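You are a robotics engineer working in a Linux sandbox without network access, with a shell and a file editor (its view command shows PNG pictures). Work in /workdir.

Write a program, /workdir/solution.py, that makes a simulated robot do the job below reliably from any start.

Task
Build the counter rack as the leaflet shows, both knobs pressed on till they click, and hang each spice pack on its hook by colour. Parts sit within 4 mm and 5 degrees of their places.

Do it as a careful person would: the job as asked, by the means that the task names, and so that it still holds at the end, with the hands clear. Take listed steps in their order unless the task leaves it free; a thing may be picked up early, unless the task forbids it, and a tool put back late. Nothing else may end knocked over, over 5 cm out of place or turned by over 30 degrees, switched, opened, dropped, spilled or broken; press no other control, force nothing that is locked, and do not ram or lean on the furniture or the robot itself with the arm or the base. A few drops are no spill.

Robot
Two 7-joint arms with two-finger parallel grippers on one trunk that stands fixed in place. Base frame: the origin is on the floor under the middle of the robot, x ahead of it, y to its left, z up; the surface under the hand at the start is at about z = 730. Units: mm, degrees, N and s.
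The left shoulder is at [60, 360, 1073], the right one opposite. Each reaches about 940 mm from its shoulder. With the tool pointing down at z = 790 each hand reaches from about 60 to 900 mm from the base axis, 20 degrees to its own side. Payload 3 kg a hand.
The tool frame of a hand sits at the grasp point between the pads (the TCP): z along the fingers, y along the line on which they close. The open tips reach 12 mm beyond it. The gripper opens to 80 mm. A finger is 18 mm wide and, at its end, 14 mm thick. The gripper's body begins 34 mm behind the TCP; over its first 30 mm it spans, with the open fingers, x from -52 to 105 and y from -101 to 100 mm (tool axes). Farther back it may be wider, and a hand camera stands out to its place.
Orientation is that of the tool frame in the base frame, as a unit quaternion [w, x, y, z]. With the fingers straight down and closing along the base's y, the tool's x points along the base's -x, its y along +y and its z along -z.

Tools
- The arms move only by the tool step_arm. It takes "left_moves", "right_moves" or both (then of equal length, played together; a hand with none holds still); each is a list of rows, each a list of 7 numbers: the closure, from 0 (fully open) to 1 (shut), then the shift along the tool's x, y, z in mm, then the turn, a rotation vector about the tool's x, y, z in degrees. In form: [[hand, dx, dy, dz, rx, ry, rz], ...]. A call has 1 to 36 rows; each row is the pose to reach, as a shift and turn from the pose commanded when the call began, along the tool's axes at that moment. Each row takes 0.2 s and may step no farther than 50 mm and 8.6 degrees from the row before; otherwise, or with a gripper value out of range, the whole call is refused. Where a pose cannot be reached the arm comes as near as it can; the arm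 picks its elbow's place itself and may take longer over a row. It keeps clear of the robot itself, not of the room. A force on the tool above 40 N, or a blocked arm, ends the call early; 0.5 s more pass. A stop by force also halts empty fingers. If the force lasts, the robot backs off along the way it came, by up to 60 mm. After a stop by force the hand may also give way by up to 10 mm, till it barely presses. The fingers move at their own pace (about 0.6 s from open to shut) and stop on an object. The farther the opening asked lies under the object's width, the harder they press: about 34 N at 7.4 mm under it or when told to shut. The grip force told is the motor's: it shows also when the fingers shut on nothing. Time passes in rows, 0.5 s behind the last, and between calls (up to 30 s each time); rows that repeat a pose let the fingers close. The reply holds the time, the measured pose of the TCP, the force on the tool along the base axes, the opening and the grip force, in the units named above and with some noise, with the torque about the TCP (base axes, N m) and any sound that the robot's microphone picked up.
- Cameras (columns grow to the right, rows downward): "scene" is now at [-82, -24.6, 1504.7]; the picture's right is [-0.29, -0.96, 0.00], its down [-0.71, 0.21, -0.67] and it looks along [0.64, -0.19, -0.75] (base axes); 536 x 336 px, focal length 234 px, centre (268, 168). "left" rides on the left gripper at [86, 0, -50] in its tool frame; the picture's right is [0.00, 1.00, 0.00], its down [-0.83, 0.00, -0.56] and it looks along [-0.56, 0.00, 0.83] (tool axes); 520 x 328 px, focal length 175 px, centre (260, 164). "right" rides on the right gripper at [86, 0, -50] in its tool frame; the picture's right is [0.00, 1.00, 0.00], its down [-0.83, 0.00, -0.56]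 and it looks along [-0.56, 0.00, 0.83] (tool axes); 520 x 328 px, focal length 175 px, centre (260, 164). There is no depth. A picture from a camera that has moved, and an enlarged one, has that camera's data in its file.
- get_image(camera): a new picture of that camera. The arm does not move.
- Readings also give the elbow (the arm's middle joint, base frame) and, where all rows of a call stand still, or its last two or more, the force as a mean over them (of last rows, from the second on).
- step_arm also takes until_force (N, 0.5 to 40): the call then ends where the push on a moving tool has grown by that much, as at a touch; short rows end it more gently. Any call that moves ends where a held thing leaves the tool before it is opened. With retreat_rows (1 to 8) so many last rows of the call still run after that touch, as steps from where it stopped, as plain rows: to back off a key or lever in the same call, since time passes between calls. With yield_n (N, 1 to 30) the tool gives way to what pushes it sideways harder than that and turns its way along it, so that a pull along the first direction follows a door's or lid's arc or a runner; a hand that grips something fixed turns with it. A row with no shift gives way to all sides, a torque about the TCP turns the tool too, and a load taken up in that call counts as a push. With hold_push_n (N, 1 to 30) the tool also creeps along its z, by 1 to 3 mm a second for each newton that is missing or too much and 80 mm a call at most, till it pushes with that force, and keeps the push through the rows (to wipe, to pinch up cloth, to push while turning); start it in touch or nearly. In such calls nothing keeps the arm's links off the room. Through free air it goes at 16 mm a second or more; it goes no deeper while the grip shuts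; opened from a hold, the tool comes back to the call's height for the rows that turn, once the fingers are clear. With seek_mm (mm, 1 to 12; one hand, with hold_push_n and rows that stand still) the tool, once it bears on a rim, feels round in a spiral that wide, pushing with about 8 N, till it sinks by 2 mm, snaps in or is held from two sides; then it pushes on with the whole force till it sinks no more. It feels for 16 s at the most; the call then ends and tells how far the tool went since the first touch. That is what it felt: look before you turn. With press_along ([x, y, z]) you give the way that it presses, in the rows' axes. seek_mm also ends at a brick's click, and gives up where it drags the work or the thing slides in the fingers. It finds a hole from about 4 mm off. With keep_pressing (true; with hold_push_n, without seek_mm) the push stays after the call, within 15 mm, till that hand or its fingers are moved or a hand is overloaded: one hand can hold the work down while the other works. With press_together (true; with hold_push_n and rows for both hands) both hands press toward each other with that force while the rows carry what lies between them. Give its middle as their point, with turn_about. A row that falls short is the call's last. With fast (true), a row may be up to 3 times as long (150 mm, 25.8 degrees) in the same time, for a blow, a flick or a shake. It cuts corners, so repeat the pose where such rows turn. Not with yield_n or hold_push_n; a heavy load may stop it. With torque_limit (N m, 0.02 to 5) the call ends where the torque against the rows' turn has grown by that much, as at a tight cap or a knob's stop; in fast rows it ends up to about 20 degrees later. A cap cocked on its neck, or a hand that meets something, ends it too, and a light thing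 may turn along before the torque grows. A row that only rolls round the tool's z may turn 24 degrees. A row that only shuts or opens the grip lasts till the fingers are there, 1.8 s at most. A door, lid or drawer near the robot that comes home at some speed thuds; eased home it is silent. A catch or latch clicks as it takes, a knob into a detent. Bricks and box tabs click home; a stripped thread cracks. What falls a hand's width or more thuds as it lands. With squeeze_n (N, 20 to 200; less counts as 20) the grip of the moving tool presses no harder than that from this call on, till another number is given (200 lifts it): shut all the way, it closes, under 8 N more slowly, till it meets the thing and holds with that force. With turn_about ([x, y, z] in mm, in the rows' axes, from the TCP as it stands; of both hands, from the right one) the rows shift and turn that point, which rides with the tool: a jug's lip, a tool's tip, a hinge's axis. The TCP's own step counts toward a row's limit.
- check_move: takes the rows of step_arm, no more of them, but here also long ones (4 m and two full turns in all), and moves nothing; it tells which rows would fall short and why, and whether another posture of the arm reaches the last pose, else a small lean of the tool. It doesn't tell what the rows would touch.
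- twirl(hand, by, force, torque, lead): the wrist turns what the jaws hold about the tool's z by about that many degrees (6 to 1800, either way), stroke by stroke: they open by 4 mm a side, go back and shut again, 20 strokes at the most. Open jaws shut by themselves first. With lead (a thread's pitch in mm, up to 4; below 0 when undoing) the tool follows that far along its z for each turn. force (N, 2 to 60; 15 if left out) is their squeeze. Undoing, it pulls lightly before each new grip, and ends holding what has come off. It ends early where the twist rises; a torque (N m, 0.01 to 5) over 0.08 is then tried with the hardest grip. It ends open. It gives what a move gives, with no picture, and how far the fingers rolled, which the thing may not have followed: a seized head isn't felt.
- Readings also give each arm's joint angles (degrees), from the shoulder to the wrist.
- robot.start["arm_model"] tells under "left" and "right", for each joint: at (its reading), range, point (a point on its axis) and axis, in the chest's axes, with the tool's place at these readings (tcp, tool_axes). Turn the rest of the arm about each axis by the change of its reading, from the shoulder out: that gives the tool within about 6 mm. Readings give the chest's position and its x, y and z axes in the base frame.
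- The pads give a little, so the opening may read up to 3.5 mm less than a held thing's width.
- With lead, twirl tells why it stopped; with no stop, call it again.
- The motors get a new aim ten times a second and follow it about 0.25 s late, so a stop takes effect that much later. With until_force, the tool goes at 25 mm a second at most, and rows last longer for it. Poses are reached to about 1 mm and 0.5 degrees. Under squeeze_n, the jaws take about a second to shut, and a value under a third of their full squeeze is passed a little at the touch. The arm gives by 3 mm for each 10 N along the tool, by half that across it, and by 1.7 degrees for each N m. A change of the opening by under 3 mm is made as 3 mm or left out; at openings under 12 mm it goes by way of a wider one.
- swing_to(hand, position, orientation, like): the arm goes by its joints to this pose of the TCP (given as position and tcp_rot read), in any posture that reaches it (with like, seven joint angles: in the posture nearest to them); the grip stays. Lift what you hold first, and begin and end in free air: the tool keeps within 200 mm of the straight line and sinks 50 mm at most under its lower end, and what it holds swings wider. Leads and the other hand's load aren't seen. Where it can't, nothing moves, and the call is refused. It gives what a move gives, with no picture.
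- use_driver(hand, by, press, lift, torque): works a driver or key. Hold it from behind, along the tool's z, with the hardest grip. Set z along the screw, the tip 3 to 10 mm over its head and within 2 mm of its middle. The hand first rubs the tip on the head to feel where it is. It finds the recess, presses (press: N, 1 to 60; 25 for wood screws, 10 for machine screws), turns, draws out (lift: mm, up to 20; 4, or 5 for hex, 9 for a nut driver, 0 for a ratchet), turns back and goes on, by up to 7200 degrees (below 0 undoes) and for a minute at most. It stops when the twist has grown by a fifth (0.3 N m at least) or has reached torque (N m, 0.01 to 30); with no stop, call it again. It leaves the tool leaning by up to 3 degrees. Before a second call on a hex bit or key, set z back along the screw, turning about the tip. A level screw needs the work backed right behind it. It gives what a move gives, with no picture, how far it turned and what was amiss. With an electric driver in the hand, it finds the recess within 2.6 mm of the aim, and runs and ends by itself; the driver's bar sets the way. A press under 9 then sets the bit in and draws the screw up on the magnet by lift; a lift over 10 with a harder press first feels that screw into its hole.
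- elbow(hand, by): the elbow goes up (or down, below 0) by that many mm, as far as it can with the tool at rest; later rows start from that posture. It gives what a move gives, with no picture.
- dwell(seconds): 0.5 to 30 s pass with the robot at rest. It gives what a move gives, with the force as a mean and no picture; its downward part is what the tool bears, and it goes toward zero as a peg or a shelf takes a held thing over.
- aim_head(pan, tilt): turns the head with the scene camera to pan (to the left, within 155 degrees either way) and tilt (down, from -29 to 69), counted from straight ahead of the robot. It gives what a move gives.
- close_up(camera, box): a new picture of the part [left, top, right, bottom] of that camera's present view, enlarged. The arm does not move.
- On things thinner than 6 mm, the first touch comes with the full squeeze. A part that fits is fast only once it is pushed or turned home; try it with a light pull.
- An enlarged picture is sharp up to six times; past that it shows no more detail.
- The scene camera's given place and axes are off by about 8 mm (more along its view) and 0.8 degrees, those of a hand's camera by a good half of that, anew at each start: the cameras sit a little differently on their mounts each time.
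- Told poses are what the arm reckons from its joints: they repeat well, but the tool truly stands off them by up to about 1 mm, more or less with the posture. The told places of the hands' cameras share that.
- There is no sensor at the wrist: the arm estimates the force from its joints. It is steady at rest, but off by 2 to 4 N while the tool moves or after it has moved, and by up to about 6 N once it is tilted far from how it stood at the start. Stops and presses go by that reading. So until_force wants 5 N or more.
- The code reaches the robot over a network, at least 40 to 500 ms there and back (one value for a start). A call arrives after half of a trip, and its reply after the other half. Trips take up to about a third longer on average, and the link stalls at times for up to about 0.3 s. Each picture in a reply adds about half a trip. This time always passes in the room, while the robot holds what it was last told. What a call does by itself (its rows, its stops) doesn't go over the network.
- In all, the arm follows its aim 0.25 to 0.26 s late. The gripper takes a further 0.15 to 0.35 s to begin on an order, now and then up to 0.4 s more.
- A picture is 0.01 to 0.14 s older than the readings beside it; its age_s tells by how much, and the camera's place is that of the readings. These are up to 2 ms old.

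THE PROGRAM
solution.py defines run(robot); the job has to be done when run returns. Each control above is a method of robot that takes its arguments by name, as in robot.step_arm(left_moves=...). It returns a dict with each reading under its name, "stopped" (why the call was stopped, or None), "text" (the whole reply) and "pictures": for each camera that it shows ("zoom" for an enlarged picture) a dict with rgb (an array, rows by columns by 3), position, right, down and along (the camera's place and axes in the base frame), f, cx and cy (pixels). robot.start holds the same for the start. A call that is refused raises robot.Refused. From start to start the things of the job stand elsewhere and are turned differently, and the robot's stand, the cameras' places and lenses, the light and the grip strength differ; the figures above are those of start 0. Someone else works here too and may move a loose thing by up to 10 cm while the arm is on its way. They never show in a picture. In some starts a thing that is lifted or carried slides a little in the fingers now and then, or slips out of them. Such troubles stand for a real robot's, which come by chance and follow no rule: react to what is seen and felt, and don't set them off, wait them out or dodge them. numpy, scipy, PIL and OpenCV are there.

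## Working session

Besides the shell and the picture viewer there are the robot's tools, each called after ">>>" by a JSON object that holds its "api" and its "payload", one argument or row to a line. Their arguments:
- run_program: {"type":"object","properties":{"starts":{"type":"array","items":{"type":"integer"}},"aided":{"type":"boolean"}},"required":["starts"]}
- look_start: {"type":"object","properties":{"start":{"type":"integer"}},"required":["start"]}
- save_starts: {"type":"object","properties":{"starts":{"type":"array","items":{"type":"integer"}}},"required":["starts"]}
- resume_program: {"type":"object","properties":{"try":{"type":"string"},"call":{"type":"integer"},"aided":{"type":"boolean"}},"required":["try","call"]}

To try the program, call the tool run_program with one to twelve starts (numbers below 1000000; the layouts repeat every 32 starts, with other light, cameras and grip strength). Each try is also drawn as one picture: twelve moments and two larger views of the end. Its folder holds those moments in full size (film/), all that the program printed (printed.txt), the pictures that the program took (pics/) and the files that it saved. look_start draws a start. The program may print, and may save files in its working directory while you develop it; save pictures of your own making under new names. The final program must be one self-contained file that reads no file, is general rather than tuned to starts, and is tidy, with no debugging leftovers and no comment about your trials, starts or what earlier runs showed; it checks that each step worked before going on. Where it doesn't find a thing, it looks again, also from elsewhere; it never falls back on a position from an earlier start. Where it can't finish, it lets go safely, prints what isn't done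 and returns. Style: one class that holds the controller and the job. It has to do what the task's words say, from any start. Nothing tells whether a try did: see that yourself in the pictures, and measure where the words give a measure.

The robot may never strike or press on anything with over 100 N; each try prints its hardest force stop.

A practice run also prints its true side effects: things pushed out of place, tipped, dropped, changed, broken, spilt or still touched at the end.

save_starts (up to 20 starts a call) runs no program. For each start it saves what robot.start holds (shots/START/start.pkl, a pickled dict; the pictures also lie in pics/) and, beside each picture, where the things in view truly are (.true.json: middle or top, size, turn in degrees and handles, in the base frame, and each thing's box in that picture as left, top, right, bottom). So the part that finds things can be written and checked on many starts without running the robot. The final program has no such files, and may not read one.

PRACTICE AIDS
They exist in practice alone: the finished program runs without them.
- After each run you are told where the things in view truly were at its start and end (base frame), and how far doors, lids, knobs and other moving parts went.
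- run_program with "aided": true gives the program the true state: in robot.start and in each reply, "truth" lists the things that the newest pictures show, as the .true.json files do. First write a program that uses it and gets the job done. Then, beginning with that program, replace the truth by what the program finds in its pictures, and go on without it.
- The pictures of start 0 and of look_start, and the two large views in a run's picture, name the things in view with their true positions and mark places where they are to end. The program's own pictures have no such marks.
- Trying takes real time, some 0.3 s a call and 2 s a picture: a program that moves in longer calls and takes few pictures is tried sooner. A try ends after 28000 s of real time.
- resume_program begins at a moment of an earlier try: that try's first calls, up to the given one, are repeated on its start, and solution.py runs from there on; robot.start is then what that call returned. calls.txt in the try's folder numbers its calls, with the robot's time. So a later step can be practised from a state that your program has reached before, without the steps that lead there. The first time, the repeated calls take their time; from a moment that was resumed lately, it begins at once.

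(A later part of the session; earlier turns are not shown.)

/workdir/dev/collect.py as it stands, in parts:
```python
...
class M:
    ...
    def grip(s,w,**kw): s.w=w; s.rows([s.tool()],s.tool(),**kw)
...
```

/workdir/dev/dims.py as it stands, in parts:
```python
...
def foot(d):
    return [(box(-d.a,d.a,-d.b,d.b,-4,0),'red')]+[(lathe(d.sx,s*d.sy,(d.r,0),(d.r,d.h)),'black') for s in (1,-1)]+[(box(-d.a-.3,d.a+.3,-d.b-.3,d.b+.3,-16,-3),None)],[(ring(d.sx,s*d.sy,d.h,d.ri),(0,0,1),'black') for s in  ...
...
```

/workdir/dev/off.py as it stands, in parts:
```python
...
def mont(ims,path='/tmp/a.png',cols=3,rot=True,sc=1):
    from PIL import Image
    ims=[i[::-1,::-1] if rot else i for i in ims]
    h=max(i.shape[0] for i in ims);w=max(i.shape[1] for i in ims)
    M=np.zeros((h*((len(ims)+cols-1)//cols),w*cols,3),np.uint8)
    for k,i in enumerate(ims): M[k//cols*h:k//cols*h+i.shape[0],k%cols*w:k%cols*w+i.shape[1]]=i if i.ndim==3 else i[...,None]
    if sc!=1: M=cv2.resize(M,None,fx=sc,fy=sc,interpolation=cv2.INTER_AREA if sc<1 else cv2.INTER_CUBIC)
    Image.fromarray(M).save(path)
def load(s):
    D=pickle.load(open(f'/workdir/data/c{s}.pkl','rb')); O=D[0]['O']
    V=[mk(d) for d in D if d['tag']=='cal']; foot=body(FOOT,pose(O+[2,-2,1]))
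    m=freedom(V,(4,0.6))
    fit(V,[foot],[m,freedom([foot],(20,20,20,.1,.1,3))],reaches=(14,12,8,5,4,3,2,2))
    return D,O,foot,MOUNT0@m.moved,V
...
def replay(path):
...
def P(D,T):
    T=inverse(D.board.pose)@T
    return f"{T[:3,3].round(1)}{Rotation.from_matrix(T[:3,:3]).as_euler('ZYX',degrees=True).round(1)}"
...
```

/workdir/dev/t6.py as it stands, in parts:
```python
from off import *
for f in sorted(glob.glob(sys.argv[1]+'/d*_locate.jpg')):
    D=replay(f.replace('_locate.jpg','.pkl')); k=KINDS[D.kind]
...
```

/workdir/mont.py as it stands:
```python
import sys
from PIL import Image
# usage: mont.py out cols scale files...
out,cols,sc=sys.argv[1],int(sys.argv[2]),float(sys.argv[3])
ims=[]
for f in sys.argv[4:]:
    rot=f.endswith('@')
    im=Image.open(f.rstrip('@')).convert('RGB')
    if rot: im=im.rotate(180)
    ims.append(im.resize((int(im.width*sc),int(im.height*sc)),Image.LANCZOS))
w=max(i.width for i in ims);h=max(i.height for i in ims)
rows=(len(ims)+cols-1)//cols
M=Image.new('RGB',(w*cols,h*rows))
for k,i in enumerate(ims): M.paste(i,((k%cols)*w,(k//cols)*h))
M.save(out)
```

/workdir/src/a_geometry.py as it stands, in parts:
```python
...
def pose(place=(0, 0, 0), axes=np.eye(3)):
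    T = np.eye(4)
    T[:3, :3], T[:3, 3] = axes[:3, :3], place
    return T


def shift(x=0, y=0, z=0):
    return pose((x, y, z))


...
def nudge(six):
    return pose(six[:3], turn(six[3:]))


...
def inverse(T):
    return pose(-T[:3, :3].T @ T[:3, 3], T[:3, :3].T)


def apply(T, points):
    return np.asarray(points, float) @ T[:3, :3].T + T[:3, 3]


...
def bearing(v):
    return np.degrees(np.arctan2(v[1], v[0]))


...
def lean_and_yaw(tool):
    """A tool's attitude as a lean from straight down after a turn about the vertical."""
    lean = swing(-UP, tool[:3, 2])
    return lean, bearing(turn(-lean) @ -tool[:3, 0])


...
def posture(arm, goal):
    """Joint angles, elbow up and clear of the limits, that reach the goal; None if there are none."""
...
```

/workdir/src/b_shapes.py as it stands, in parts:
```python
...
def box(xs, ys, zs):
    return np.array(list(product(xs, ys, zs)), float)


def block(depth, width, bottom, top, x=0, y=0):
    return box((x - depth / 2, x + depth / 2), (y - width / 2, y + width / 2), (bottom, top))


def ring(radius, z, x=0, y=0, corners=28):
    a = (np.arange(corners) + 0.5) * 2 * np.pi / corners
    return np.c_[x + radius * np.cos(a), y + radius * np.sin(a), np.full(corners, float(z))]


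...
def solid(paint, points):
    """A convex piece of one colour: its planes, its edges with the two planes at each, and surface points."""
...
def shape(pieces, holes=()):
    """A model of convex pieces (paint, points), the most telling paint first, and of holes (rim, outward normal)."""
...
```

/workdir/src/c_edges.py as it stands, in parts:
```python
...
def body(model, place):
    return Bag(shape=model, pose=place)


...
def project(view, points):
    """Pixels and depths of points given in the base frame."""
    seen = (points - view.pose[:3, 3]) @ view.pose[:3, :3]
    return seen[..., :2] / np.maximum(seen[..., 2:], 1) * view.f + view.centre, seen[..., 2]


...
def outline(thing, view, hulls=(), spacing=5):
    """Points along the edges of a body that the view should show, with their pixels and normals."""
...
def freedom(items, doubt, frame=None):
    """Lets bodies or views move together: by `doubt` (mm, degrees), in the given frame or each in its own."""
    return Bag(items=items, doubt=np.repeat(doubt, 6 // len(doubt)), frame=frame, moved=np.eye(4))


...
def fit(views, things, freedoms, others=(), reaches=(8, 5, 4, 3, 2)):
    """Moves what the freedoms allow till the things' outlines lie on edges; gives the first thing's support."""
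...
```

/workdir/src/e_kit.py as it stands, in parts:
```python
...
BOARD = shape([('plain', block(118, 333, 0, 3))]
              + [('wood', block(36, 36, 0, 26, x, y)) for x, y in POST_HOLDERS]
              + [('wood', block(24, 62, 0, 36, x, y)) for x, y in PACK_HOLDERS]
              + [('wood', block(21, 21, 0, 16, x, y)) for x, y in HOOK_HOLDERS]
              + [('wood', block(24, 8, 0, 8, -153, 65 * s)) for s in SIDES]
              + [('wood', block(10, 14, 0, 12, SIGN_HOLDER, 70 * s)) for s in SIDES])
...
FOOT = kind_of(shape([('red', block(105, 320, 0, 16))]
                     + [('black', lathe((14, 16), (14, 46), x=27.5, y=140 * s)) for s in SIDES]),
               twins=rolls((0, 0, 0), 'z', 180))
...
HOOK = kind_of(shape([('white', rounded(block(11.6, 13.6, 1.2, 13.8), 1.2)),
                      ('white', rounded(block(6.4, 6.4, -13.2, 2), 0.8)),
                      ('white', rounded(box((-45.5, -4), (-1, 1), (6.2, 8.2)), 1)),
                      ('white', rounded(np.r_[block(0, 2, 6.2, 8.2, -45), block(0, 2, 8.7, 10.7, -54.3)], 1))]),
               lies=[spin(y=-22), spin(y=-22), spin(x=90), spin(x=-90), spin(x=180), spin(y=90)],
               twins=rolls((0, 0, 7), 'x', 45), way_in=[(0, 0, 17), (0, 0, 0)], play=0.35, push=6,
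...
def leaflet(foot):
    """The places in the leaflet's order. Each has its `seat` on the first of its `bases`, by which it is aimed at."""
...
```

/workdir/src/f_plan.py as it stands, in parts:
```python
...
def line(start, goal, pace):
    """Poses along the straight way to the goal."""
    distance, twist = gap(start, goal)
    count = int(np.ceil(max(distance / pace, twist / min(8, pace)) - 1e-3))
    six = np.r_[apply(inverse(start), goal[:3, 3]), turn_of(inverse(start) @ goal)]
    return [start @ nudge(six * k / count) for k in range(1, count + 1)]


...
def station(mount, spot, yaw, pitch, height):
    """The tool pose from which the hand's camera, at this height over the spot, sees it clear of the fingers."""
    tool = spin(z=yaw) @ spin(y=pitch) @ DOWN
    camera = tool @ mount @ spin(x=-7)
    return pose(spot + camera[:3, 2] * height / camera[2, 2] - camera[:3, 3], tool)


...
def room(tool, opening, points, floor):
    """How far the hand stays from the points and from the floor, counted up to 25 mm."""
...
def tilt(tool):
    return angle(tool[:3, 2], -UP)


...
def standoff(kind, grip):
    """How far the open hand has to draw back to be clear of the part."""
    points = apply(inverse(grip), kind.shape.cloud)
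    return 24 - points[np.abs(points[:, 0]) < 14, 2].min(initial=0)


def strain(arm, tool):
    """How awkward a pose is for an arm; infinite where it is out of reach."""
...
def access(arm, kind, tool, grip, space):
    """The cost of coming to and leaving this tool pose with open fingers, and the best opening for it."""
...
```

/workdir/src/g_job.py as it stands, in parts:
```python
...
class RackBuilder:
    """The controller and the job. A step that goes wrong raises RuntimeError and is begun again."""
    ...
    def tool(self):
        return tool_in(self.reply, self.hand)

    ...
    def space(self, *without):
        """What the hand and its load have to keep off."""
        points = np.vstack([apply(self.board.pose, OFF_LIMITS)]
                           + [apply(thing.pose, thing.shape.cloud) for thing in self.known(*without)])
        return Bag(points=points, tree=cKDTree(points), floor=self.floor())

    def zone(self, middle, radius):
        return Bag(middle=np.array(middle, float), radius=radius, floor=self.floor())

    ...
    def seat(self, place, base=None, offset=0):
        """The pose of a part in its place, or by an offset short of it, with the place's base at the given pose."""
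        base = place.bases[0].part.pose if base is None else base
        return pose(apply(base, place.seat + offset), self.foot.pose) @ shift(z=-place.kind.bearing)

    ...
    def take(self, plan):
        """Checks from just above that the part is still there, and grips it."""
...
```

```bash
cd /workdir/dev && cat >> off.py <<'E'
def restore(path):
    st=pickle.load(open(path,'rb')); s=RackBuilder.__new__(RackBuilder)
    s.dice=np.random.default_rng(1); s.arms=st['arms']; s.held=s.grip=None; s.main='right'
    s.foot=body(FOOT.shape,st['foot']); s.board=body(BOARD,st['board']); s.places=leaflet(s.foot)
    s.parts=[Bag(kind=p.kind,shape=p.kind.shape) for p in s.places]
    s.mounts,s.tints,s.hand,s.opening=(st[k] for k in ('mounts','tints','hand','opening'))
    for p,x in zip(s.parts,st['parts']): p.pose,p.last,p.tries=x
    for pl,k in zip(s.places,st['places']): pl.part=s.parts[k[0]] if k else None
    return s
def TP(s,T):
    T=inverse(s.board.pose)@T; l,y=lean_and_yaw(T); return f"{T[:3,3].round(1)} y{y:.0f} l{l[:2].round()}"
def PL(s,p): return f'{p.cost:.0f} '+(f'{p.hand} w{p.grip.width} {TP(s,p.take.tool)} {p.take.opening} {p.take.cost:.0f} -> {TP(s,p.give.tool)} {p.give.opening} {p.give.cost:.0f}' if p.cost<np.inf else '')
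E
grep -n -A12 "== hook 1" ../runs/013_start0/log.txt | head -14 | cut -c1-170; grep "passed its" -B4 -A3 ../runs/013_start0/log.txt | cut -c1-190;  grep "press False" -B4 -A5 ../runs/013_start5/log.txt | cut -c1-190; ls ../runs/013_start0/state*
```

```text
94: 514 c213 ===== hook 1
95- 525 c218   search hook 0.66 [ 9.5 224.9 15. ][-0.1 -0.6 2.3]
96- 525 c218 locate d035 hook
97- 526 c218 plan hook 1 inf 1.2s
98- 526 c218 plan None 68 0.4s right w 62 [-14.7 225.9  29.6] y90 l[-13.  -1.] 80 24 -> [-173.3  200.    28.8] y-0 l[ 0. 16.] 80 14
99- 536 c221   measure d036 0.90 free [ 0.5 -0.4 -0.7 -1.  -0.4 -0.4] base 
100- 542 c225   grip 61.1 [-1.1, -0.1, 4.7] [ 38.  35.  -3. 117. -18.  37. -39.]
101: 561 c230 ===== hook 1
102- 571 c235   search hook 0.33 [ 23.4 300.9 15. ][ 57.2 -10.2  9.9]
103- 571 c235 locate d037 hook
104- 571 c235   lose hook [ 23.7 302.5 16. ][ 57.4 -10.8 13.8]
105- 571 c235 TROUBLE RuntimeError('its part is not where it was seen')
106: 573 c236 ===== hook 1
107- 581 c241   search hook 0.63 [ 24. 299.5 14.4][53.5 -4.5 8.7]
 865 c345 locate d052 hook
 866 c345 plan hook 1 inf 0.6s
 868 c345 plan None 266 2.1s right w 62 [-36.  207.   15.7] y86 l[-15.   1.] 80 64 -> [-115.     1.5   22.2] y90 l[-52.   0.] 80 166
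 875 c348   measure d053 0.84 free [ 0.1 -0.4 -1.   0.5  0.4  0.2] base 
 879 c350     step_arm  stopped in row 5 (right hand): the force on the tool passed its limit   [0.4, 1.3, 0.1] [-35.5 207.   16.3] y86 l[-15.   1.]
 882 c351   grip 61.1 [1.0, 1.2, -0.9] [ 62.  38. -25. 121.   8.  35. -54.]
 889 c352   lose hook [-11.1 211.8 196.1][-3.7 -0. 90.1]
 889 c352     step_arm  stopped in row 13 (right hand): the held thing left the tool; the comm : thud [0.0, 1.6, 2.0] [-35.5 206.7 204.8] y86 l[-15.   1.]
 224 c92   measure d012 0.75 hand [ 0.4  0.1  3.8  0.6 -7.8  0.5] base [-1.6 -0.   0.4  0.   0.  -0. ]
 230 c96   measure d013 0.80 hand [-0.4  0.2  3.4  0.3 -7.5  0.2] base [-1.2  0.5  1.3  0.   0.1 -0. ]
 236 c100   measure d014 0.84 hand [-0.3 -0.3  2.8 -0.1 -7.4  0.2] base [-1.2  0.1  1.3  0.   0.  -0. ]
 246 c103     step_arm  stopped in row 15 (right hand): the force on the tool changed by as mu  [-1.6, -1.1, -0.4] [  26.4 -145.8  199.8] y-105 l[29. -8.]
 246 c103   press False False from [-0.6 -0.5 46.5] to [ 1.5 -0.2 25.8] [-1.6, -1.1, -0.4]
 250 c106   measure d015 0.83 hand [-0.6 -0.1  2.  -0.1 -8.1  0.3] base [-1.5 -0.3  1.   0.   0.1 -0.1]
 258 c110   measure d016 0.84 hand [-3.3 -0.5  3.7 -0.1 -6.8 -0.3] base [-0.5 -0.6  0.2  0.1  0.2  0. ]
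 269 c116   measure d017 0.74 hand [-4.6  0.3  4.4 -0.5 -7.   0.3] base [-1.  -0.6  0.   0.   0.1 -0. ]
 273 c119   measure d018 0.79 hand [-1.  -0.   0.9 -0.3 -1.4 -0.2] base [-1.1  0.4 -0.2  0.  -0.  -0. ]
 287 c123     step_arm  stopped in row 6 (right hand): the force on the tool changed by as muc  [-1.3, 0.5, -0.6] [  26.1 -147.3  187.7] y-106 l[ 52. -14.]
../runs/013_start0/state_123.pkl
../runs/013_start0/state_158.pkl
../runs/013_start0/state_213.pkl
../runs/013_start0/state_230.pkl
../runs/013_start0/state_236.pkl
../runs/013_start0/state_257.pkl
../runs/013_start0/state_26.pkl
../runs/013_start0/state_272.pkl
../runs/013_start0/state_290.pkl
../runs/013_start0/state_305.pkl
../runs/013_start0/state_325.pkl
../runs/013_start0/state_340.pkl
../runs/013_start0/state_353.pkl
../runs/013_start0/state_69.pkl
../runs/013_start0/state_97.pkl
```

```bash
cd /workdir/dev && cat > t10.py <<'E'
from off import *
s=restore('/workdir/runs/013_start0/state_213.pkl'); pl=s.places[5]; part=s.parts[5]; sp=s.space(part); seat=s.seat(pl)
print(P(s,seat))
for g in HOOK.grips:
    t=seat@g.tool
    if g.firm and tilt(t)<20:
        print(TP(s,t),[round(room(t,o,sp.points,sp.floor),1) for o in (16,22,34)],room(g.tool,20,HOOK.shape.cloud,-np.inf),standoff(HOOK,g.tool),strain(s.arms['right'],t),access(s.arms['right'],HOOK,t,g,sp))
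E
python t10.py; grep -n "right post" -A14 ../runs/013_start5/log.txt | head -12| cut -c1-170;  cd ../runs/013_start5; python /workdir/mont.py /tmp/a.png 2 0.8 d01[1-8]_measure.jpg
```

```text
[ 22.6  96.  180.2][0. 0. 0.]
[ 20.8  96.  194.4] y0 l[ -0. -15.] [np.float64(1.0), np.float64(-0.7), np.float64(-0.7)] 2.0 25.745594158762632 3.362908196434643 (inf, None)
[ 20.   96.  197.3] y0 l[ -0. -15.] [np.float64(1.0), np.float64(-0.3), np.float64(-0.3)] 2.0 24.0 3.357993064465859 (inf, None)
[ 20.8  96.  194.4] y-180 l[ -0. -15.] [np.float64(1.0), np.float64(-0.7), np.float64(-0.7)] 2.0 25.745594158762632 4.56238672437468 (inf, None)
[ 20.   96.  197.3] y-180 l[ -0. -15.] [np.float64(1.0), np.float64(-0.3), np.float64(-0.3)] 2.0 24.0 4.5672352398041225 (inf, None)
[ 22.6  96.  194.7] y0 l[-0. -0.] [np.float64(1.0), np.float64(-1.3), np.float64(-1.3)] 2.0 24.5 2.9081314335086166 (inf, None)
[ 22.6  96.  197.7] y0 l[-0. -0.] [np.float64(1.0), np.float64(-1.3), np.float64(-1.3)] 2.0 24.0 2.90811824810178 (inf, None)
[ 22.6  96.  194.7] y-180 l[-0. -0.] [np.float64(1.0), np.float64(-1.3), np.float64(-1.3)] 2.0 24.5 5.014652098071342 (inf, None)
[ 22.6  96.  197.7] y-180 l[-0. -0.] [np.float64(1.0), np.float64(-1.3), np.float64(-1.3)] 2.0 24.0 5.014642393643621 (inf, None)
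[ 24.4  96.  194.4] y0 l[-0. 15.] [np.float64(0.3), np.float64(-2.0), np.float64(-3.5)] 2.0 25.745594158762632 2.737236913478471 (inf, None)
[ 25.2  96.  197.3] y0 l[-0. 15.] [np.float64(1.0), np.float64(-2.0), np.float64(-4.4)] 2.0 24.0 2.7378759561636037 (inf, None)
[ 24.4  96.  194.4] y-180 l[-0. 15.] [np.float64(0.3), np.float64(-2.0), np.float64(-3.5)] 2.0 25.745594158762632 5.184453429156215 (inf, None)
[ 25.2  96.  197.3] y-180 l[-0. 15.] [np.float64(1.0), np.float64(-2.0), np.float64(-4.4)] 2.0 24.0 5.1838017357405235 (inf, None)
40: 174 c71 ===== right post
41- 185 c76   search post 0.82 [ 70.9 -214.8  -1. ][ 4.8 -0.  0.1]
42- 185 c76 locate d009 post
43: 185 c76 plan right post 17 0.3s right w 14 [  70.8 -215.1  156. ] y68 l[ 0. -0.] 32 6 -> [  27.5 -140.   161. ] y-106 l[-0.  0.] 32 11
44- 190 c79   measure d010 0.88 free [ 1.3  0.3 -2.  -0.  -0.3 -0.1] base 
45- 198 c84   grip 13.4 [-1.0, 0.5, 1.3] [  2.  27. -15. 110.  10.  44. -87.]
46- 215 c88   measure d011 0.76 hand [ 2.2 -0.2  2.6 -0.9 -7.2 -0.1] base [-1.8 -0.   0.9  0.  -0.1 -0. ]
47- 224 c92   measure d012 0.75 hand [ 0.4  0.1  3.8  0.6 -7.8  0.5] base [-1.6 -0.   0.4  0.   0.  -0. ]
48- 230 c96   measure d013 0.80 hand [-0.4  0.2  3.4  0.3 -7.5  0.2] base [-1.2  0.5  1.3  0.   0.1 -0. ]
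49- 236 c100   measure d014 0.84 hand [-0.3 -0.3  2.8 -0.1 -7.4  0.2] base [-1.2  0.1  1.3  0.   0.  -0. ]
50- 246 c103     step_arm  stopped in row 15 (right hand): the force on the tool changed by as mu  [-1.6, -1.1, -0.4] [  26.4 -145.8  199.8] y-105 l[29. -8.]
51- 246 c103   press False False from [-0.6 -0.5 46.5] to [ 1.5 -0.2 25.8] [-1.6, -1.1, -0.4]
```

View /tmp/a.png

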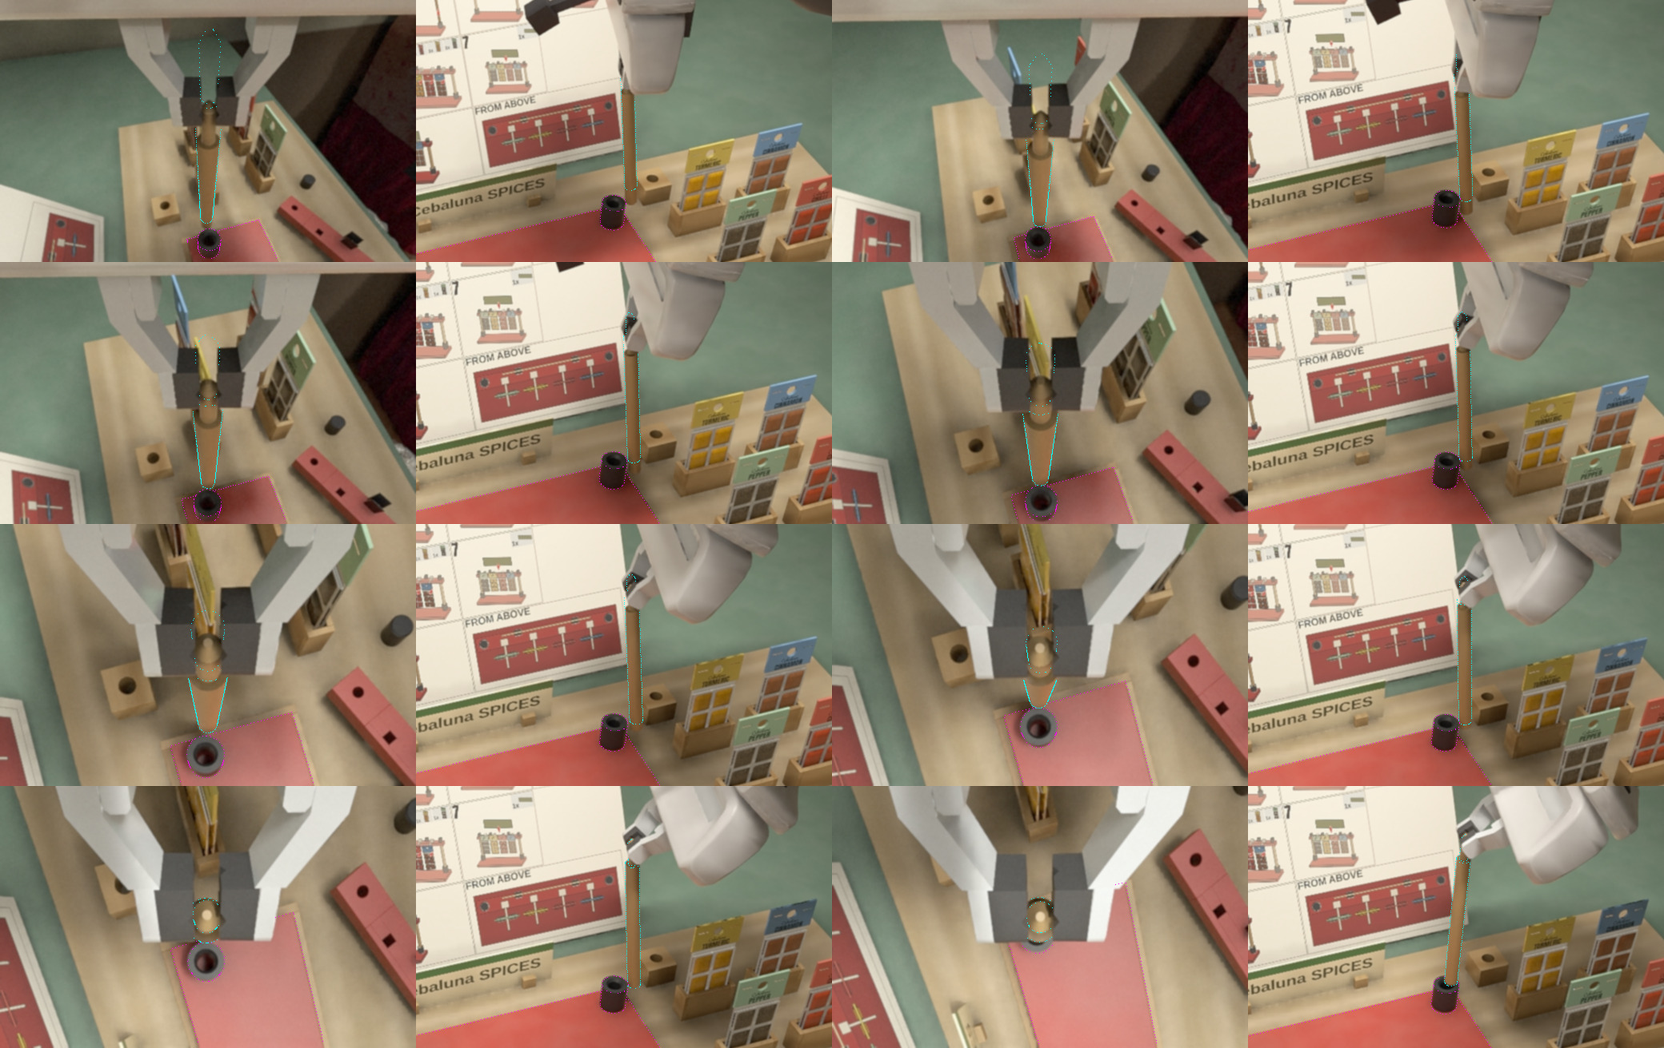

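```bash
cd /workdir/runs; for s in 3 5; do grep -B5 TROUBLE 013_start$s/log.txt | cut -c1-180; done;  python /workdir/mont.py /tmp/a.png 1 1 013_start0/d037_locate.jpg $(for s in 3 5; do grep -B3 TROUBLE 013_start$s/log.txt | grep -o 'd[0-9][0-9][0-9]' | while read d; do ls 013_start$s/${d}_*.jpg; done; done)
```

```text
 696 c280 plan hook 1 inf 1.1s
 707 c280 plan None 170 11.8s right w 62 [-177.6  193.5   20. ] y100 l[-27.  -6.] 80 46 -> [-145.   115.3   31.6] y90 l[36. -0.] 80 83
 726 c283   measure d045 0.58 free [ 0.8 -0.2 -4.1 -2.4  4.1  0.1] base 
 732 c286     step_arm  stopped in row 5 (right hand): the force on the tool changed by as muc  [1.3, 1.2, 1.7] [-175.8  195.    17.6] y101 l[-30.  -3.]
 735 c287   grip 13.2 [0.3, 0.3, 0.5] [ 30.  28.  17. 135. -42.  48. -19.]
 737 c288 TROUBLE RuntimeError('the fingers did not close on the part as planned')
 587 c232 locate d039 hook
 588 c232 plan hook 1 inf 1.0s
 589 c232 plan None 190 1.1s right w 62 [ 32.1 247.9  20.9] y97 l[-41.   2.] 72 116 -> [-174.9  167.9   31.3] y90 l[-44.   0.] 80 33
 602 c236   measure d040 0.91 free [-0.1  1.2 -2.1  1.4  1.8 -0.4] base 
 610 c239   grip 18.4 [-2.2, 6.8, 7.9] [ 62.  70. -37.  68.   6.  78. -63.]
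 615 c240 TROUBLE RuntimeError('the fingers did not close on the part as planned')
--
 724 c276 ===== hook 1
 737 c281   search hook 0.57 [ 32.7 234.1  9.5][-174.1  2.4  91.5]
 737 c281 locate d045 hook
 738 c281 plan hook 1 inf 0.4s
 738 c281 plan None inf 0.4s
 738 c281 TROUBLE RuntimeError('the hand cannot get at its part')
--
 801 c304 locate d048 hook
 802 c304 plan hook 1 inf 0.8s
 811 c304 plan None 156 9.2s right w 62 [-129.1  266.3   19.5] y-3 l[ -1. -15.] 80 22 -> [-145.   247.2   29.5] y90 l[-52.   0.] 80 93
 829 c308   measure d049 0.17 free [-1.1 -1.9 -2.  -0.7 -1.7  0.8] base 
 829 c308   lose hook [-117.2 287.8  6.3][ 87.5  0.5 -92.1]
 829 c308 TROUBLE RuntimeError('the part is no longer where it was seen')
--
1026 c365     elbow 154.62349049939598   [-1.3, -1.0, 1.5] [-175.2    7.9   51.1] y134 l[-37. -36.]
1033 c368 ===== hook 1
1045 c373   search hook 0.44 [-183.4 350.9  17.1][-134.7 -22.7  -0. ]
1045 c373 locate d057 hook
1045 c373   lose hook [-184.4 351.8  18. ][-135.6 -24.2  1.1]
1045 c373 TROUBLE RuntimeError('its part is not where it was seen')
```

View /tmp/a.png

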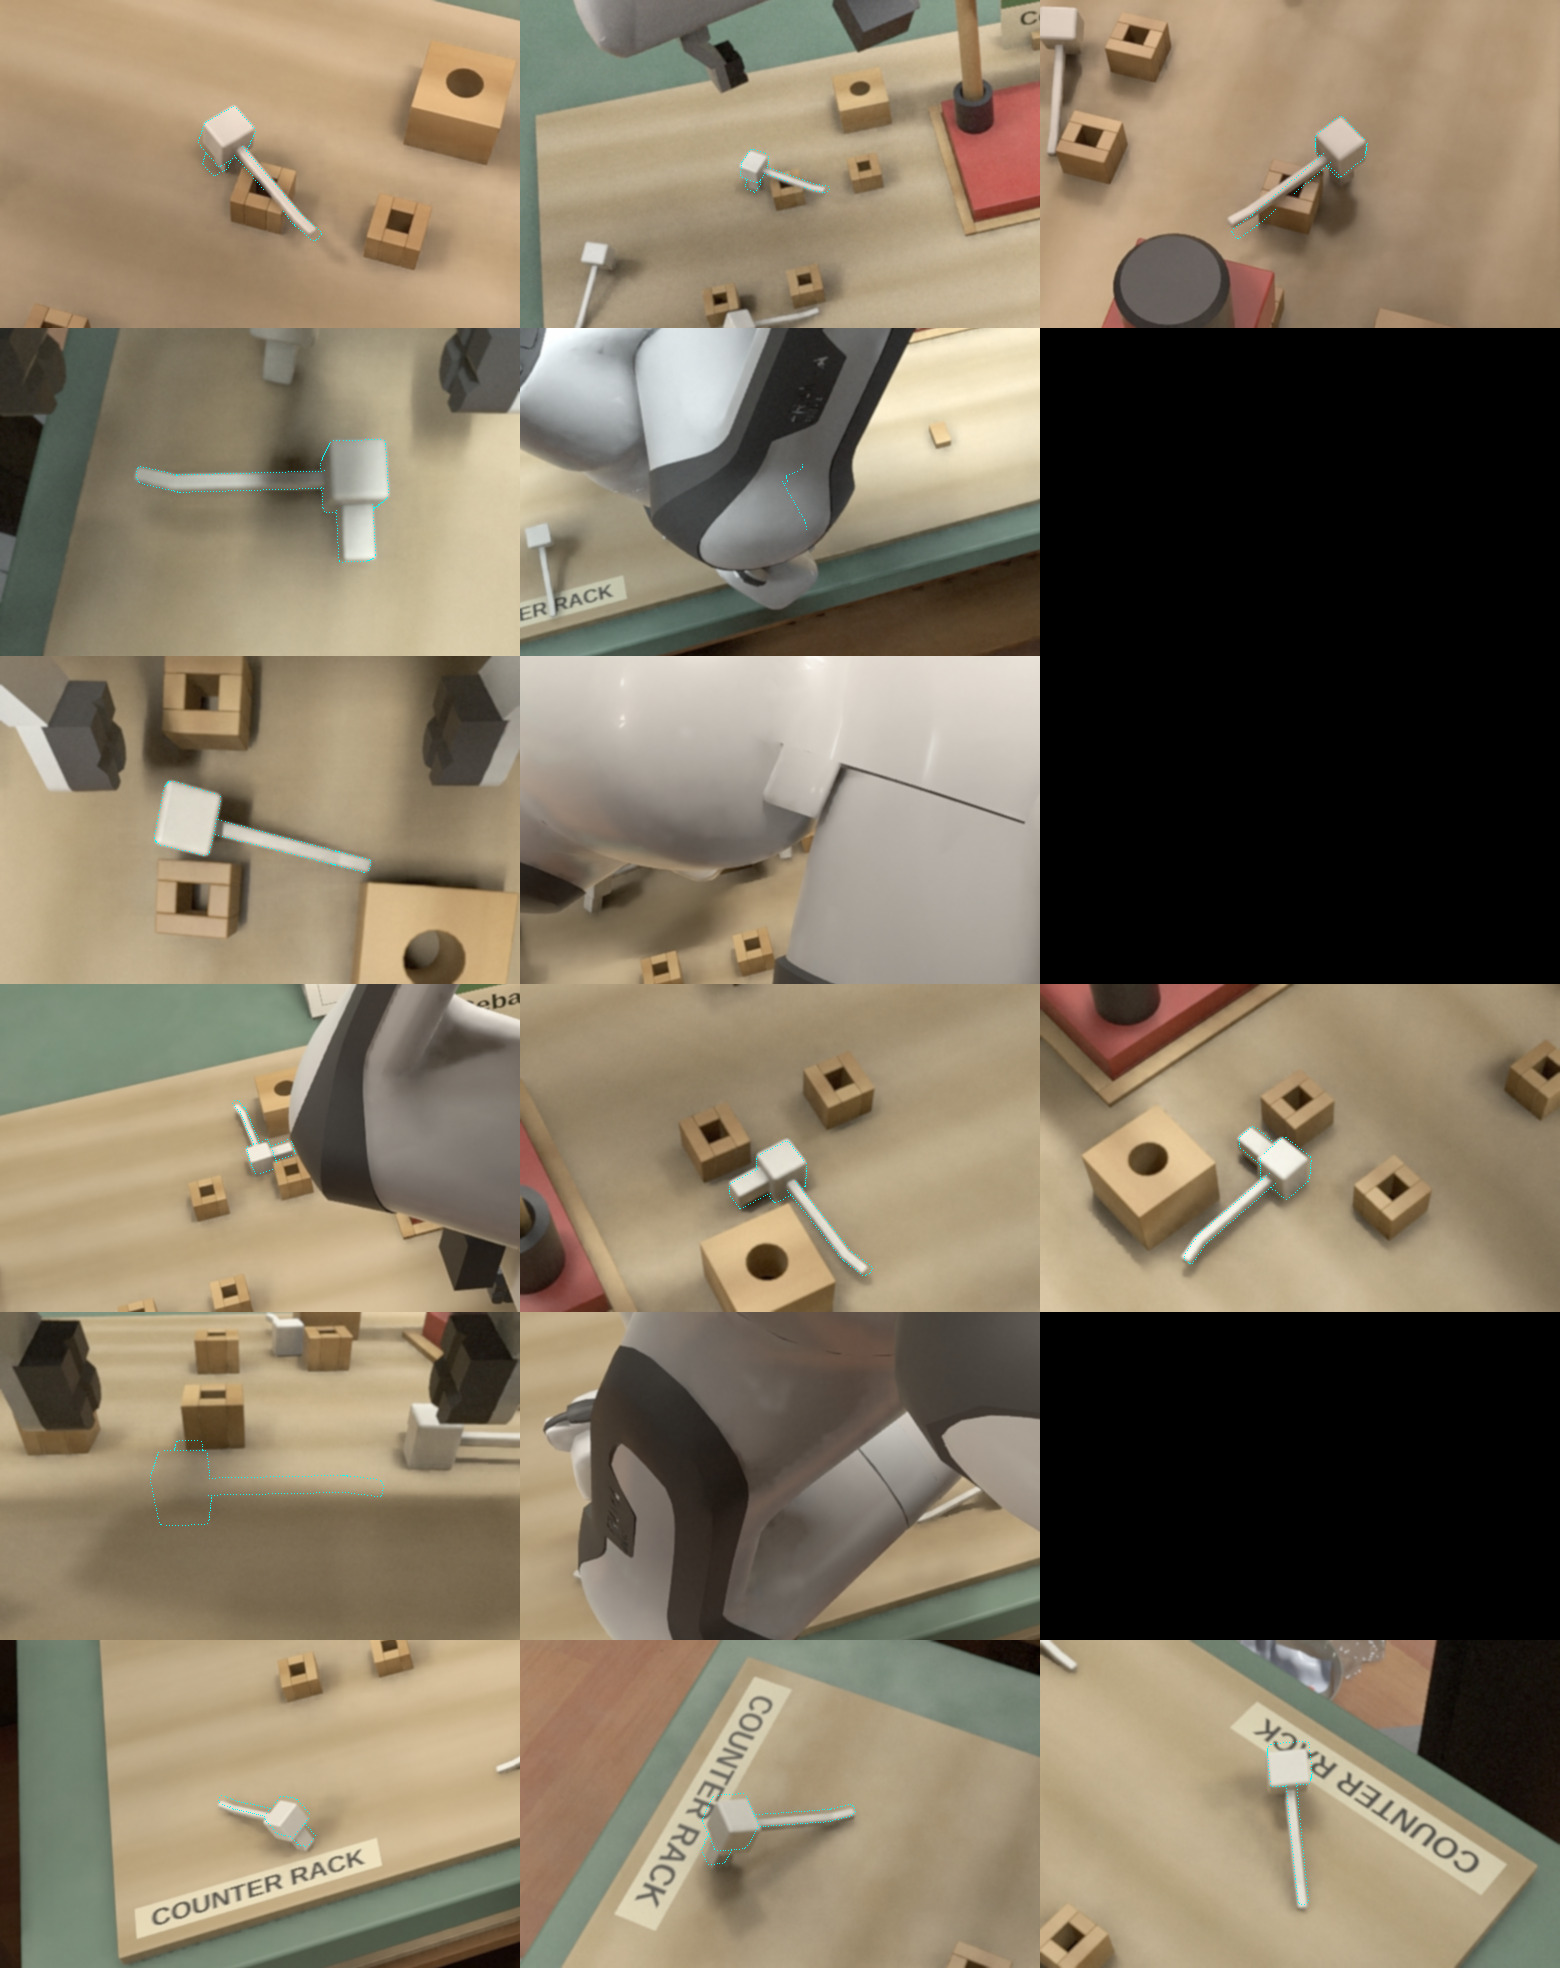

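```bash
cd /workdir/dev; ls ../runs/013_start5/pics | tail -4; cat ../runs/013_start5/pics/$(ls ../runs/013_start5/pics | grep json | tail -1); grep -E "calib|feel" ../runs/013_start*/log.txt | cut -c8-170; cat > t11.py <<'E'
from off import *
import json
run=sys.argv[1]
J=[json.load(open(f)) for f in sorted(glob.glob(run+'/pics/*zoom*.json')) if 'true' not in f]
print(len(J), J[-1].keys())
for f in sorted(glob.glob(run+'/d*_locate.jpg')+glob.glob(run+'/d*_survey.jpg')):
    D=replay(f[:-11]+'.pkl'); foot=[b for b in D.bodies if b.name=='foot'][0]
    for v in D.views:
        g=[body(BOARD,D.board.pose),body(FOOT.shape,foot.pose)]
        if sum(len(outline(t,v).points) for t in g)<60: continue
        F=pose(D.zone.middle); fr=freedom(g,(3,3,.01,.01,.01,.01),F); v.doubt=(.01,.01)
        q=fit([v],g,[fr],[b for b in D.bodies if b.name not in('foot','board')])
        print(f[-15:-11],v.camera[0],apply(inverse(D.board.pose),D.zone.middle)[:2].round(),'yaw',round(bearing(v.pose[:3,0])),fr.moved[:2,3].round(1),round(q,2),end=' | ')
    print()
E
python t11.py ../runs/013_start5
```

```text
416_zoom.json
416_zoom.png
418_zoom.json
418_zoom.png
{"position": [592.8, 225.8, 1085.5], "right": [0.6431, -0.7658, 0.0022], "down": [-0.6901, -0.5781, 0.4353], "along": [-0.3322, -0.2814, -0.9003], "f": 1022.8, "cx": 268.7, "cy": 11.3, "age_s": 0.036}/013_start0/log.txt:  38 c19 calibrate right 6 [-2.7 -2.6 -5.5 -0.7 -0.3 -0.6] [ 546.2 -279.4  743.7   -0.     0.     0.3] [ 22.1 -30.9]
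/013_start0/log.txt:  49 c22 feel -3.836967981446378
/013_start0/log.txt:  49 c22 calibrate right 6 [-0.2 -0.2  3.4  0.1  0.  -0.1] [ 546.3 -279.5  739.9   -0.     0.     0.4] [ 22.1 -30.9]
/013_start0/log.txt:  56 c26 calibrate scene 3 [ 4.7  1.1 -2.2  0.1 -0.3  0.1] [ 546.3 -279.5  739.9   -0.     0.     0.4] [ 13.3 -26.8]
/013_start3/log.txt:  41 c19 calibrate right 6 [-1.  -0.2  1.7 -0.1 -0.1 -0.1] [ 547.2 -280.6  743.6   -0.     0.     0.2] [  9.7 -27.5]
/013_start3/log.txt:  51 c22 feel -3.3509377477926137
/013_start3/log.txt:  51 c22 calibrate right 6 [ 0.1 -0.2  3.   0.1 -0.   0. ] [ 547.3 -280.7  740.2   -0.     0.     0.2] [  9.7 -27.4]
/013_start3/log.txt:  58 c26 calibrate scene 3 [ 1.2 -4.2 -3.  -0.2 -0.1  0. ] [ 547.3 -280.7  740.2   -0.     0.     0.2] [  8.1 -23.7]
/013_start5/log.txt:  42 c18 calibrate right 6 [ -0.5  -3.9 -10.4  -0.3   0.1   0.4] [ 597.4 -279.4  742.7   -0.     0.     0.4] [ 14.8 -30.2]
/013_start5/log.txt:  53 c21 feel -2.507532164601116
/013_start5/log.txt:  53 c21 calibrate right 6 [ 0.2  0.2  2.2  0.1 -0.   0. ] [ 597.5 -279.5  740.2   -0.     0.     0.4] [ 14.8 -30.2]
/013_start5/log.txt:  61 c25 calibrate scene 3 [ 1.8  3.3  1.9  0.2 -0.1  0.1] [ 597.5 -279.5  740.2   -0.     0.     0.4] [ 16.8 -33.2]
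148 dict_keys(['position', 'right', 'down', 'along', 'f', 'cx', 'cy', 'age_s'])
d001 s [ -45. -270.] yaw -109 [ 0.2 -0.4] 0.69 | d001 r [ -45. -270.] yaw 122 [-1.7  0.8] 0.66 | d001 r [ -45. -270.] yaw -129 [-4.5 -0.3] 0.61 | 
d002 s [-45.   0.] yaw -109 [-0.  0.] 0.77 | d002 r [-45.   0.] yaw -154 [ 1.6 -1.3] 0.63 | d002 r [-45.   0.] yaw 130 [-0.  -0.4] 0.73 | 
d003 s [-45. 290.] yaw -109 [0.2 0.5] 0.81 | d003 r [-45. 290.] yaw -162 [ 1.3 -0.9] 0.64 | d003 r [-45. 290.] yaw -62 [2.5 0.4] 0.71 | 
d004 s [ 74. 215.] yaw -109 [0.2 0.1] 0.5 | d004 r [ 74. 215.] yaw -69 [1.  1.2] 0.64 | d004 r [ 74. 215.] yaw -170 [ 2.7 -0.4] 0.69 | 
d009 r [  69. -214.] yaw -14 [-2.   0.6] 0.76 | d009 s [  69. -214.] yaw -109 [-0.1 -0.2] 0.57 | d009 r [  69. -214.] yaw 131 [-3.2 -1. ] 0.69 | 
d020 s [-164.  -31.] yaw -109 [ 0.1 -0.1] 0.74 | d020 r [-164.  -31.] yaw 175 [-1.2  1.1] 0.64 | d020 r [-164.  -31.] yaw -81 [-0.7  0.7] 0.54 | 
d025 s [-165. -205.] yaw -109 [ 0.3 -0.3] 0.62 | 
d030 r [ -45. -270.] yaw 86 [-1.5 -0.2] 0.75 | d030 s [ -45. -270.] yaw -109 [ 0.2 -0.3] 0.77 | d030 r [ -45. -270.] yaw 173 [-1.5 -0.1] 0.57 | 
d031 s [-45.   0.] yaw -109 [-0.  0.] 0.82 | d031 r [-45.   0.] yaw -176 [-0.6 -0.2] 0.51 | d031 r [-45.   0.] yaw -71 [-0.3 -0.2] 0.7 | 
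d032 s [-45. 290.] yaw -109 [0.3 0.5] 0.81 | d032 r [-45. 290.] yaw -64 [ 2.6 -0.2] 0.69 | d032 r [-45. 290.] yaw -148 [2.6 0.5] 0.72 | 
d033 s [-160.  200.] yaw -109 [0.3 0.5] 0.77 | d033 r [-160.  200.] yaw -132 [0.5 1.3] 0.64 | d033 r [-160.  200.] yaw -47 [2.3 1. ] 0.55 | 

d039 s [ 27. 240.] yaw -109 [0.3 0.2] 0.73 | d039 r [ 27. 240.] yaw -152 [ 0.4 -2.5] 0.74 | d039 r [ 27. 240.] yaw -47 [ 2.2 -1.5] 0.68 | 
d041 s [ 13. 348.] yaw -109 [0.9 0.4] 0.8 | 

d045 s [ 27. 242.] yaw -109 [0.9 0.4] 0.58 | d045 r [ 27. 242.] yaw -117 [ 0.4 -0.4] 0.58 | d045 r [ 27. 242.] yaw -41 [ 2.2 -2. ] 0.71 | 

d048 s [-119.  265.] yaw -109 [0.8 0.5] 0.71 | 
d050 r [-119.  264.] yaw 69 [3.4 0.5] 0.76 | d050 s [-119.  264.] yaw -109 [0.9 0.7] 0.68 | d050 r [-119.  264.] yaw -152 [2.8 0.6] 0.68 | 
d051 s [-96. 185.] yaw -109 [0.7 0.3] 0.69 | d051 r [-96. 185.] yaw -56 [1.9 0.6] 0.29 | d051 r [-96. 185.] yaw 179 [2.2 0.5] 0.41 | 
d053 s [-175.  160.] yaw -109 [0.8 0.7] 0.68 | 
d055 s [-144.    5.] yaw -109 [0.4 0.1] 0.55 | d055 r [-144.    5.] yaw 165 [ 0.6 -1.3] 0.43 | 
```

```bash
cd /workdir/dev; cat > t12.py <<'E'
from off import *
ims=[]
for f in ['013_start0/d053','013_start3/d045','013_start5/d049']:
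    D=replay(f'../runs/{f}.pkl'); v=D.views[0]
    sc=3; im=cv2.resize(np.uint8(255*(v.rgb/255)**.55),None,fx=sc,fy=sc,interpolation=cv2.INTER_CUBIC)
    for s in (1,-1):
        m=solid('x',box((-9,9),(40*s,54*s),(-7,12)))
        for e in m.edges:
            p=(project(v,apply(D.tool,e))[0]+.5)*sc-.5
            cv2.line(im,tuple(np.int32(p[0].round())),tuple(np.int32(p[1].round())),(0,255,255),1)
    im=im[::-1,::-1]; ims+=[im[:500,:400],im[:500,-400:]]
mont(ims,cols=4,rot=False)
E
python t12.py
```

```text
(no output)
```

View /tmp/a.png

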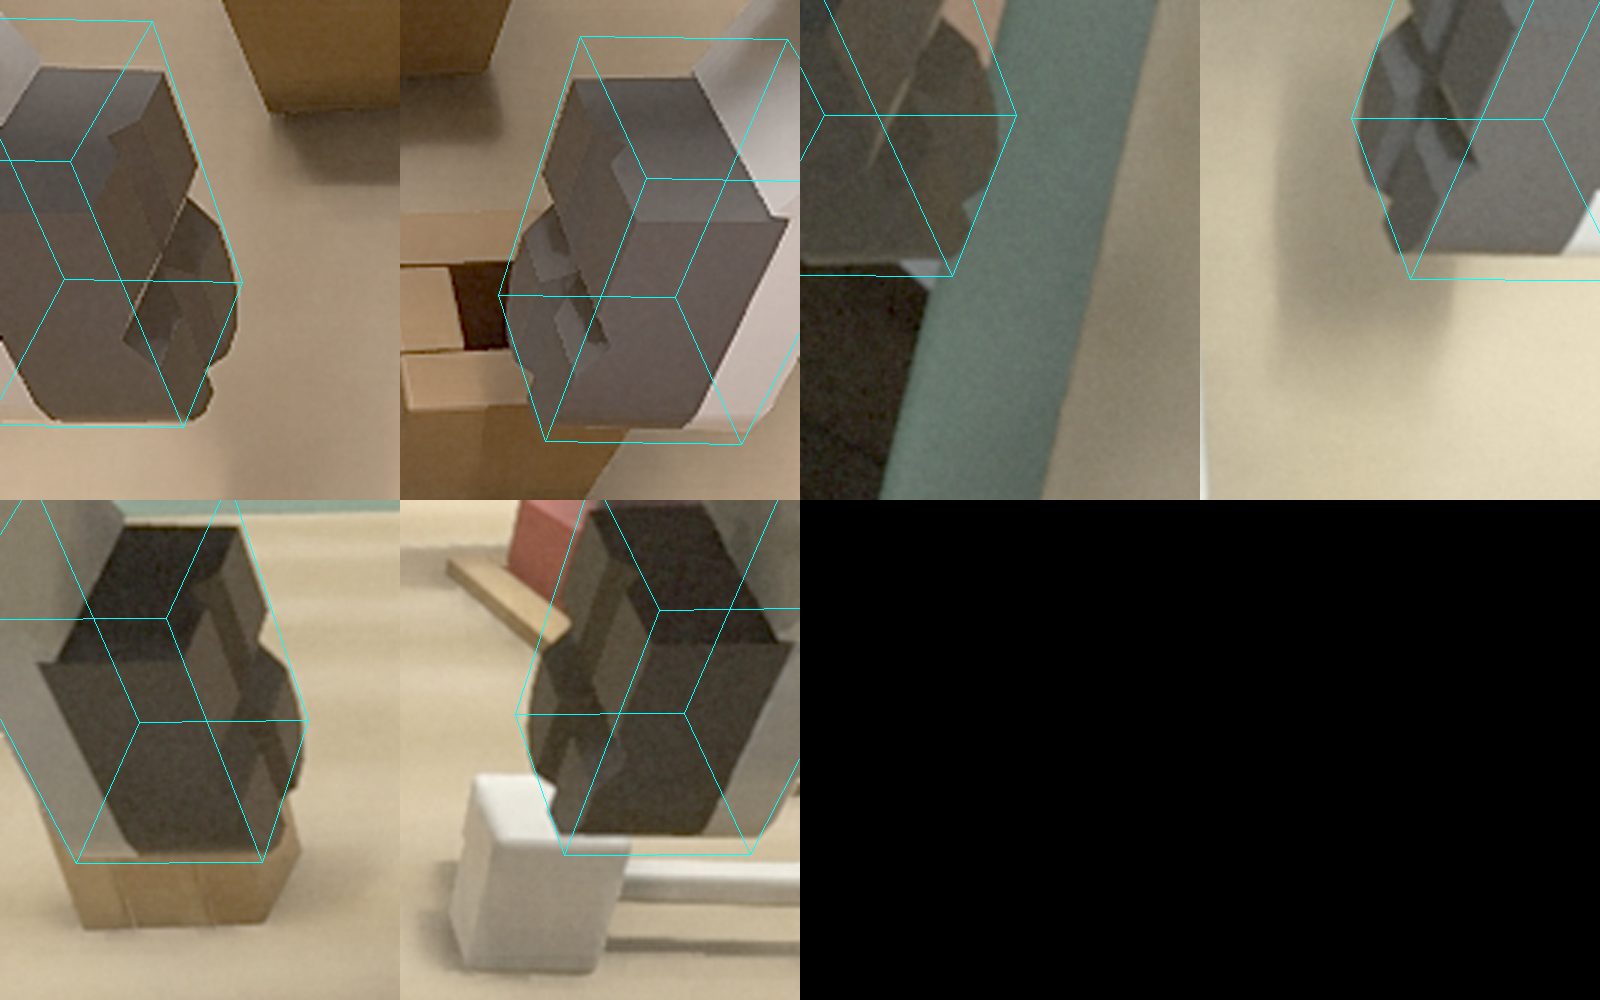

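```bash
cd /workdir/dev; cat > t13.py <<'E'
from off import *
s=restore('/workdir/runs/013_start0/state_26.pkl'); arm=s.arms['right']; M=s.mounts['right']
pts=np.r_[block(105,320,16,16),ring(14,46,27.5,140,4),ring(14,46,27.5,-140,4)]
def cov(foot,S,zknown=True):
    s.foot.pose=s.board.pose=foot; sp=s.space()
    H=np.diag(np.r_[[1/36]*3,[1/.36]*3,1/400,1/400,100 if zknown else 1/400,1/9]); n=0; J0=[]
    for yaw,pitch,y in S:
        spot=apply(foot,(0,y,20)); tool=station(M,spot,bearing(spot-arm.points[0])+yaw,pitch,310)
        j=posture(arm,tool)
        if j is None or room(tool,80,sp.points,sp.floor)<=20: continue
        n+=1; J0.append(j)
        def f(x):
            c=tool@nudge(x[10:])@M@nudge(x[:6]); p=apply(inverse(c)@foot@nudge(np.r_[x[6:9],0,0,x[9]]),pts); return (p[:,:2]/p[:,2:]*200).ravel()
        J=np.array([(f(e*1e-3)-f(e*0))/1e-3 for e in np.eye(16)]).T/0.15
        A=J.T@J+np.diag(np.r_[[0]*10,[4]*3,[400]*3]); H+=A[:10,:10]-A[:10,10:]@np.linalg.solve(A[10:,10:],A[10:,:10])
    return n,np.sqrt(np.diag(np.linalg.inv(H))),round(np.abs(np.diff(J0,axis=0)).max(1).sum())
old=[(a,b,0) for a,b in ((-85, 15), (-65, -14), (0, 32), (70, -14), (150, 25), (90, 28), (0, 0))]
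A=[(-85,15,-120),(-65,-14,120),(0,32,120),(80,-14,-120),(150,25,0),(90,28,120),(0,0,200),(0,0,-200)]
B=[(-75,20,-100),(0,0,-200),(80,-14,-80),(150,25,0),(80,28,100),(0,10,200),(-75,-14,80)]
for S in (old,A,B):
    for O in ((448,-230),(548,-280),(698,-380)): print(cov(shift(*O,740),S))
E
python t13.py
```

```text
(5, array([0.55, 0.35, 0.28, 0.05, 0.06, 0.17, 0.26, 0.26, 0.1 , 0.16]), 322)
(6, array([0.52, 0.34, 0.26, 0.04, 0.06, 0.14, 0.24, 0.24, 0.1 , 0.14]), 372)
(7, array([0.49, 0.31, 0.25, 0.04, 0.06, 0.11, 0.22, 0.23, 0.1 , 0.12]), 427)
(6, array([0.35, 0.32, 0.25, 0.04, 0.05, 0.08, 0.24, 0.25, 0.1 , 0.08]), 404)
(7, array([0.31, 0.31, 0.24, 0.04, 0.04, 0.07, 0.22, 0.23, 0.1 , 0.07]), 429)
(8, array([0.31, 0.29, 0.23, 0.04, 0.04, 0.06, 0.21, 0.22, 0.1 , 0.07]), 496)
(5, array([0.39, 0.35, 0.27, 0.04, 0.05, 0.1 , 0.26, 0.27, 0.1 , 0.1 ]), 379)
(6, array([0.35, 0.33, 0.25, 0.04, 0.05, 0.08, 0.24, 0.25, 0.1 , 0.08]), 364)
(6, array([0.35, 0.33, 0.25, 0.04, 0.05, 0.08, 0.24, 0.25, 0.1 , 0.09]), 362)
```

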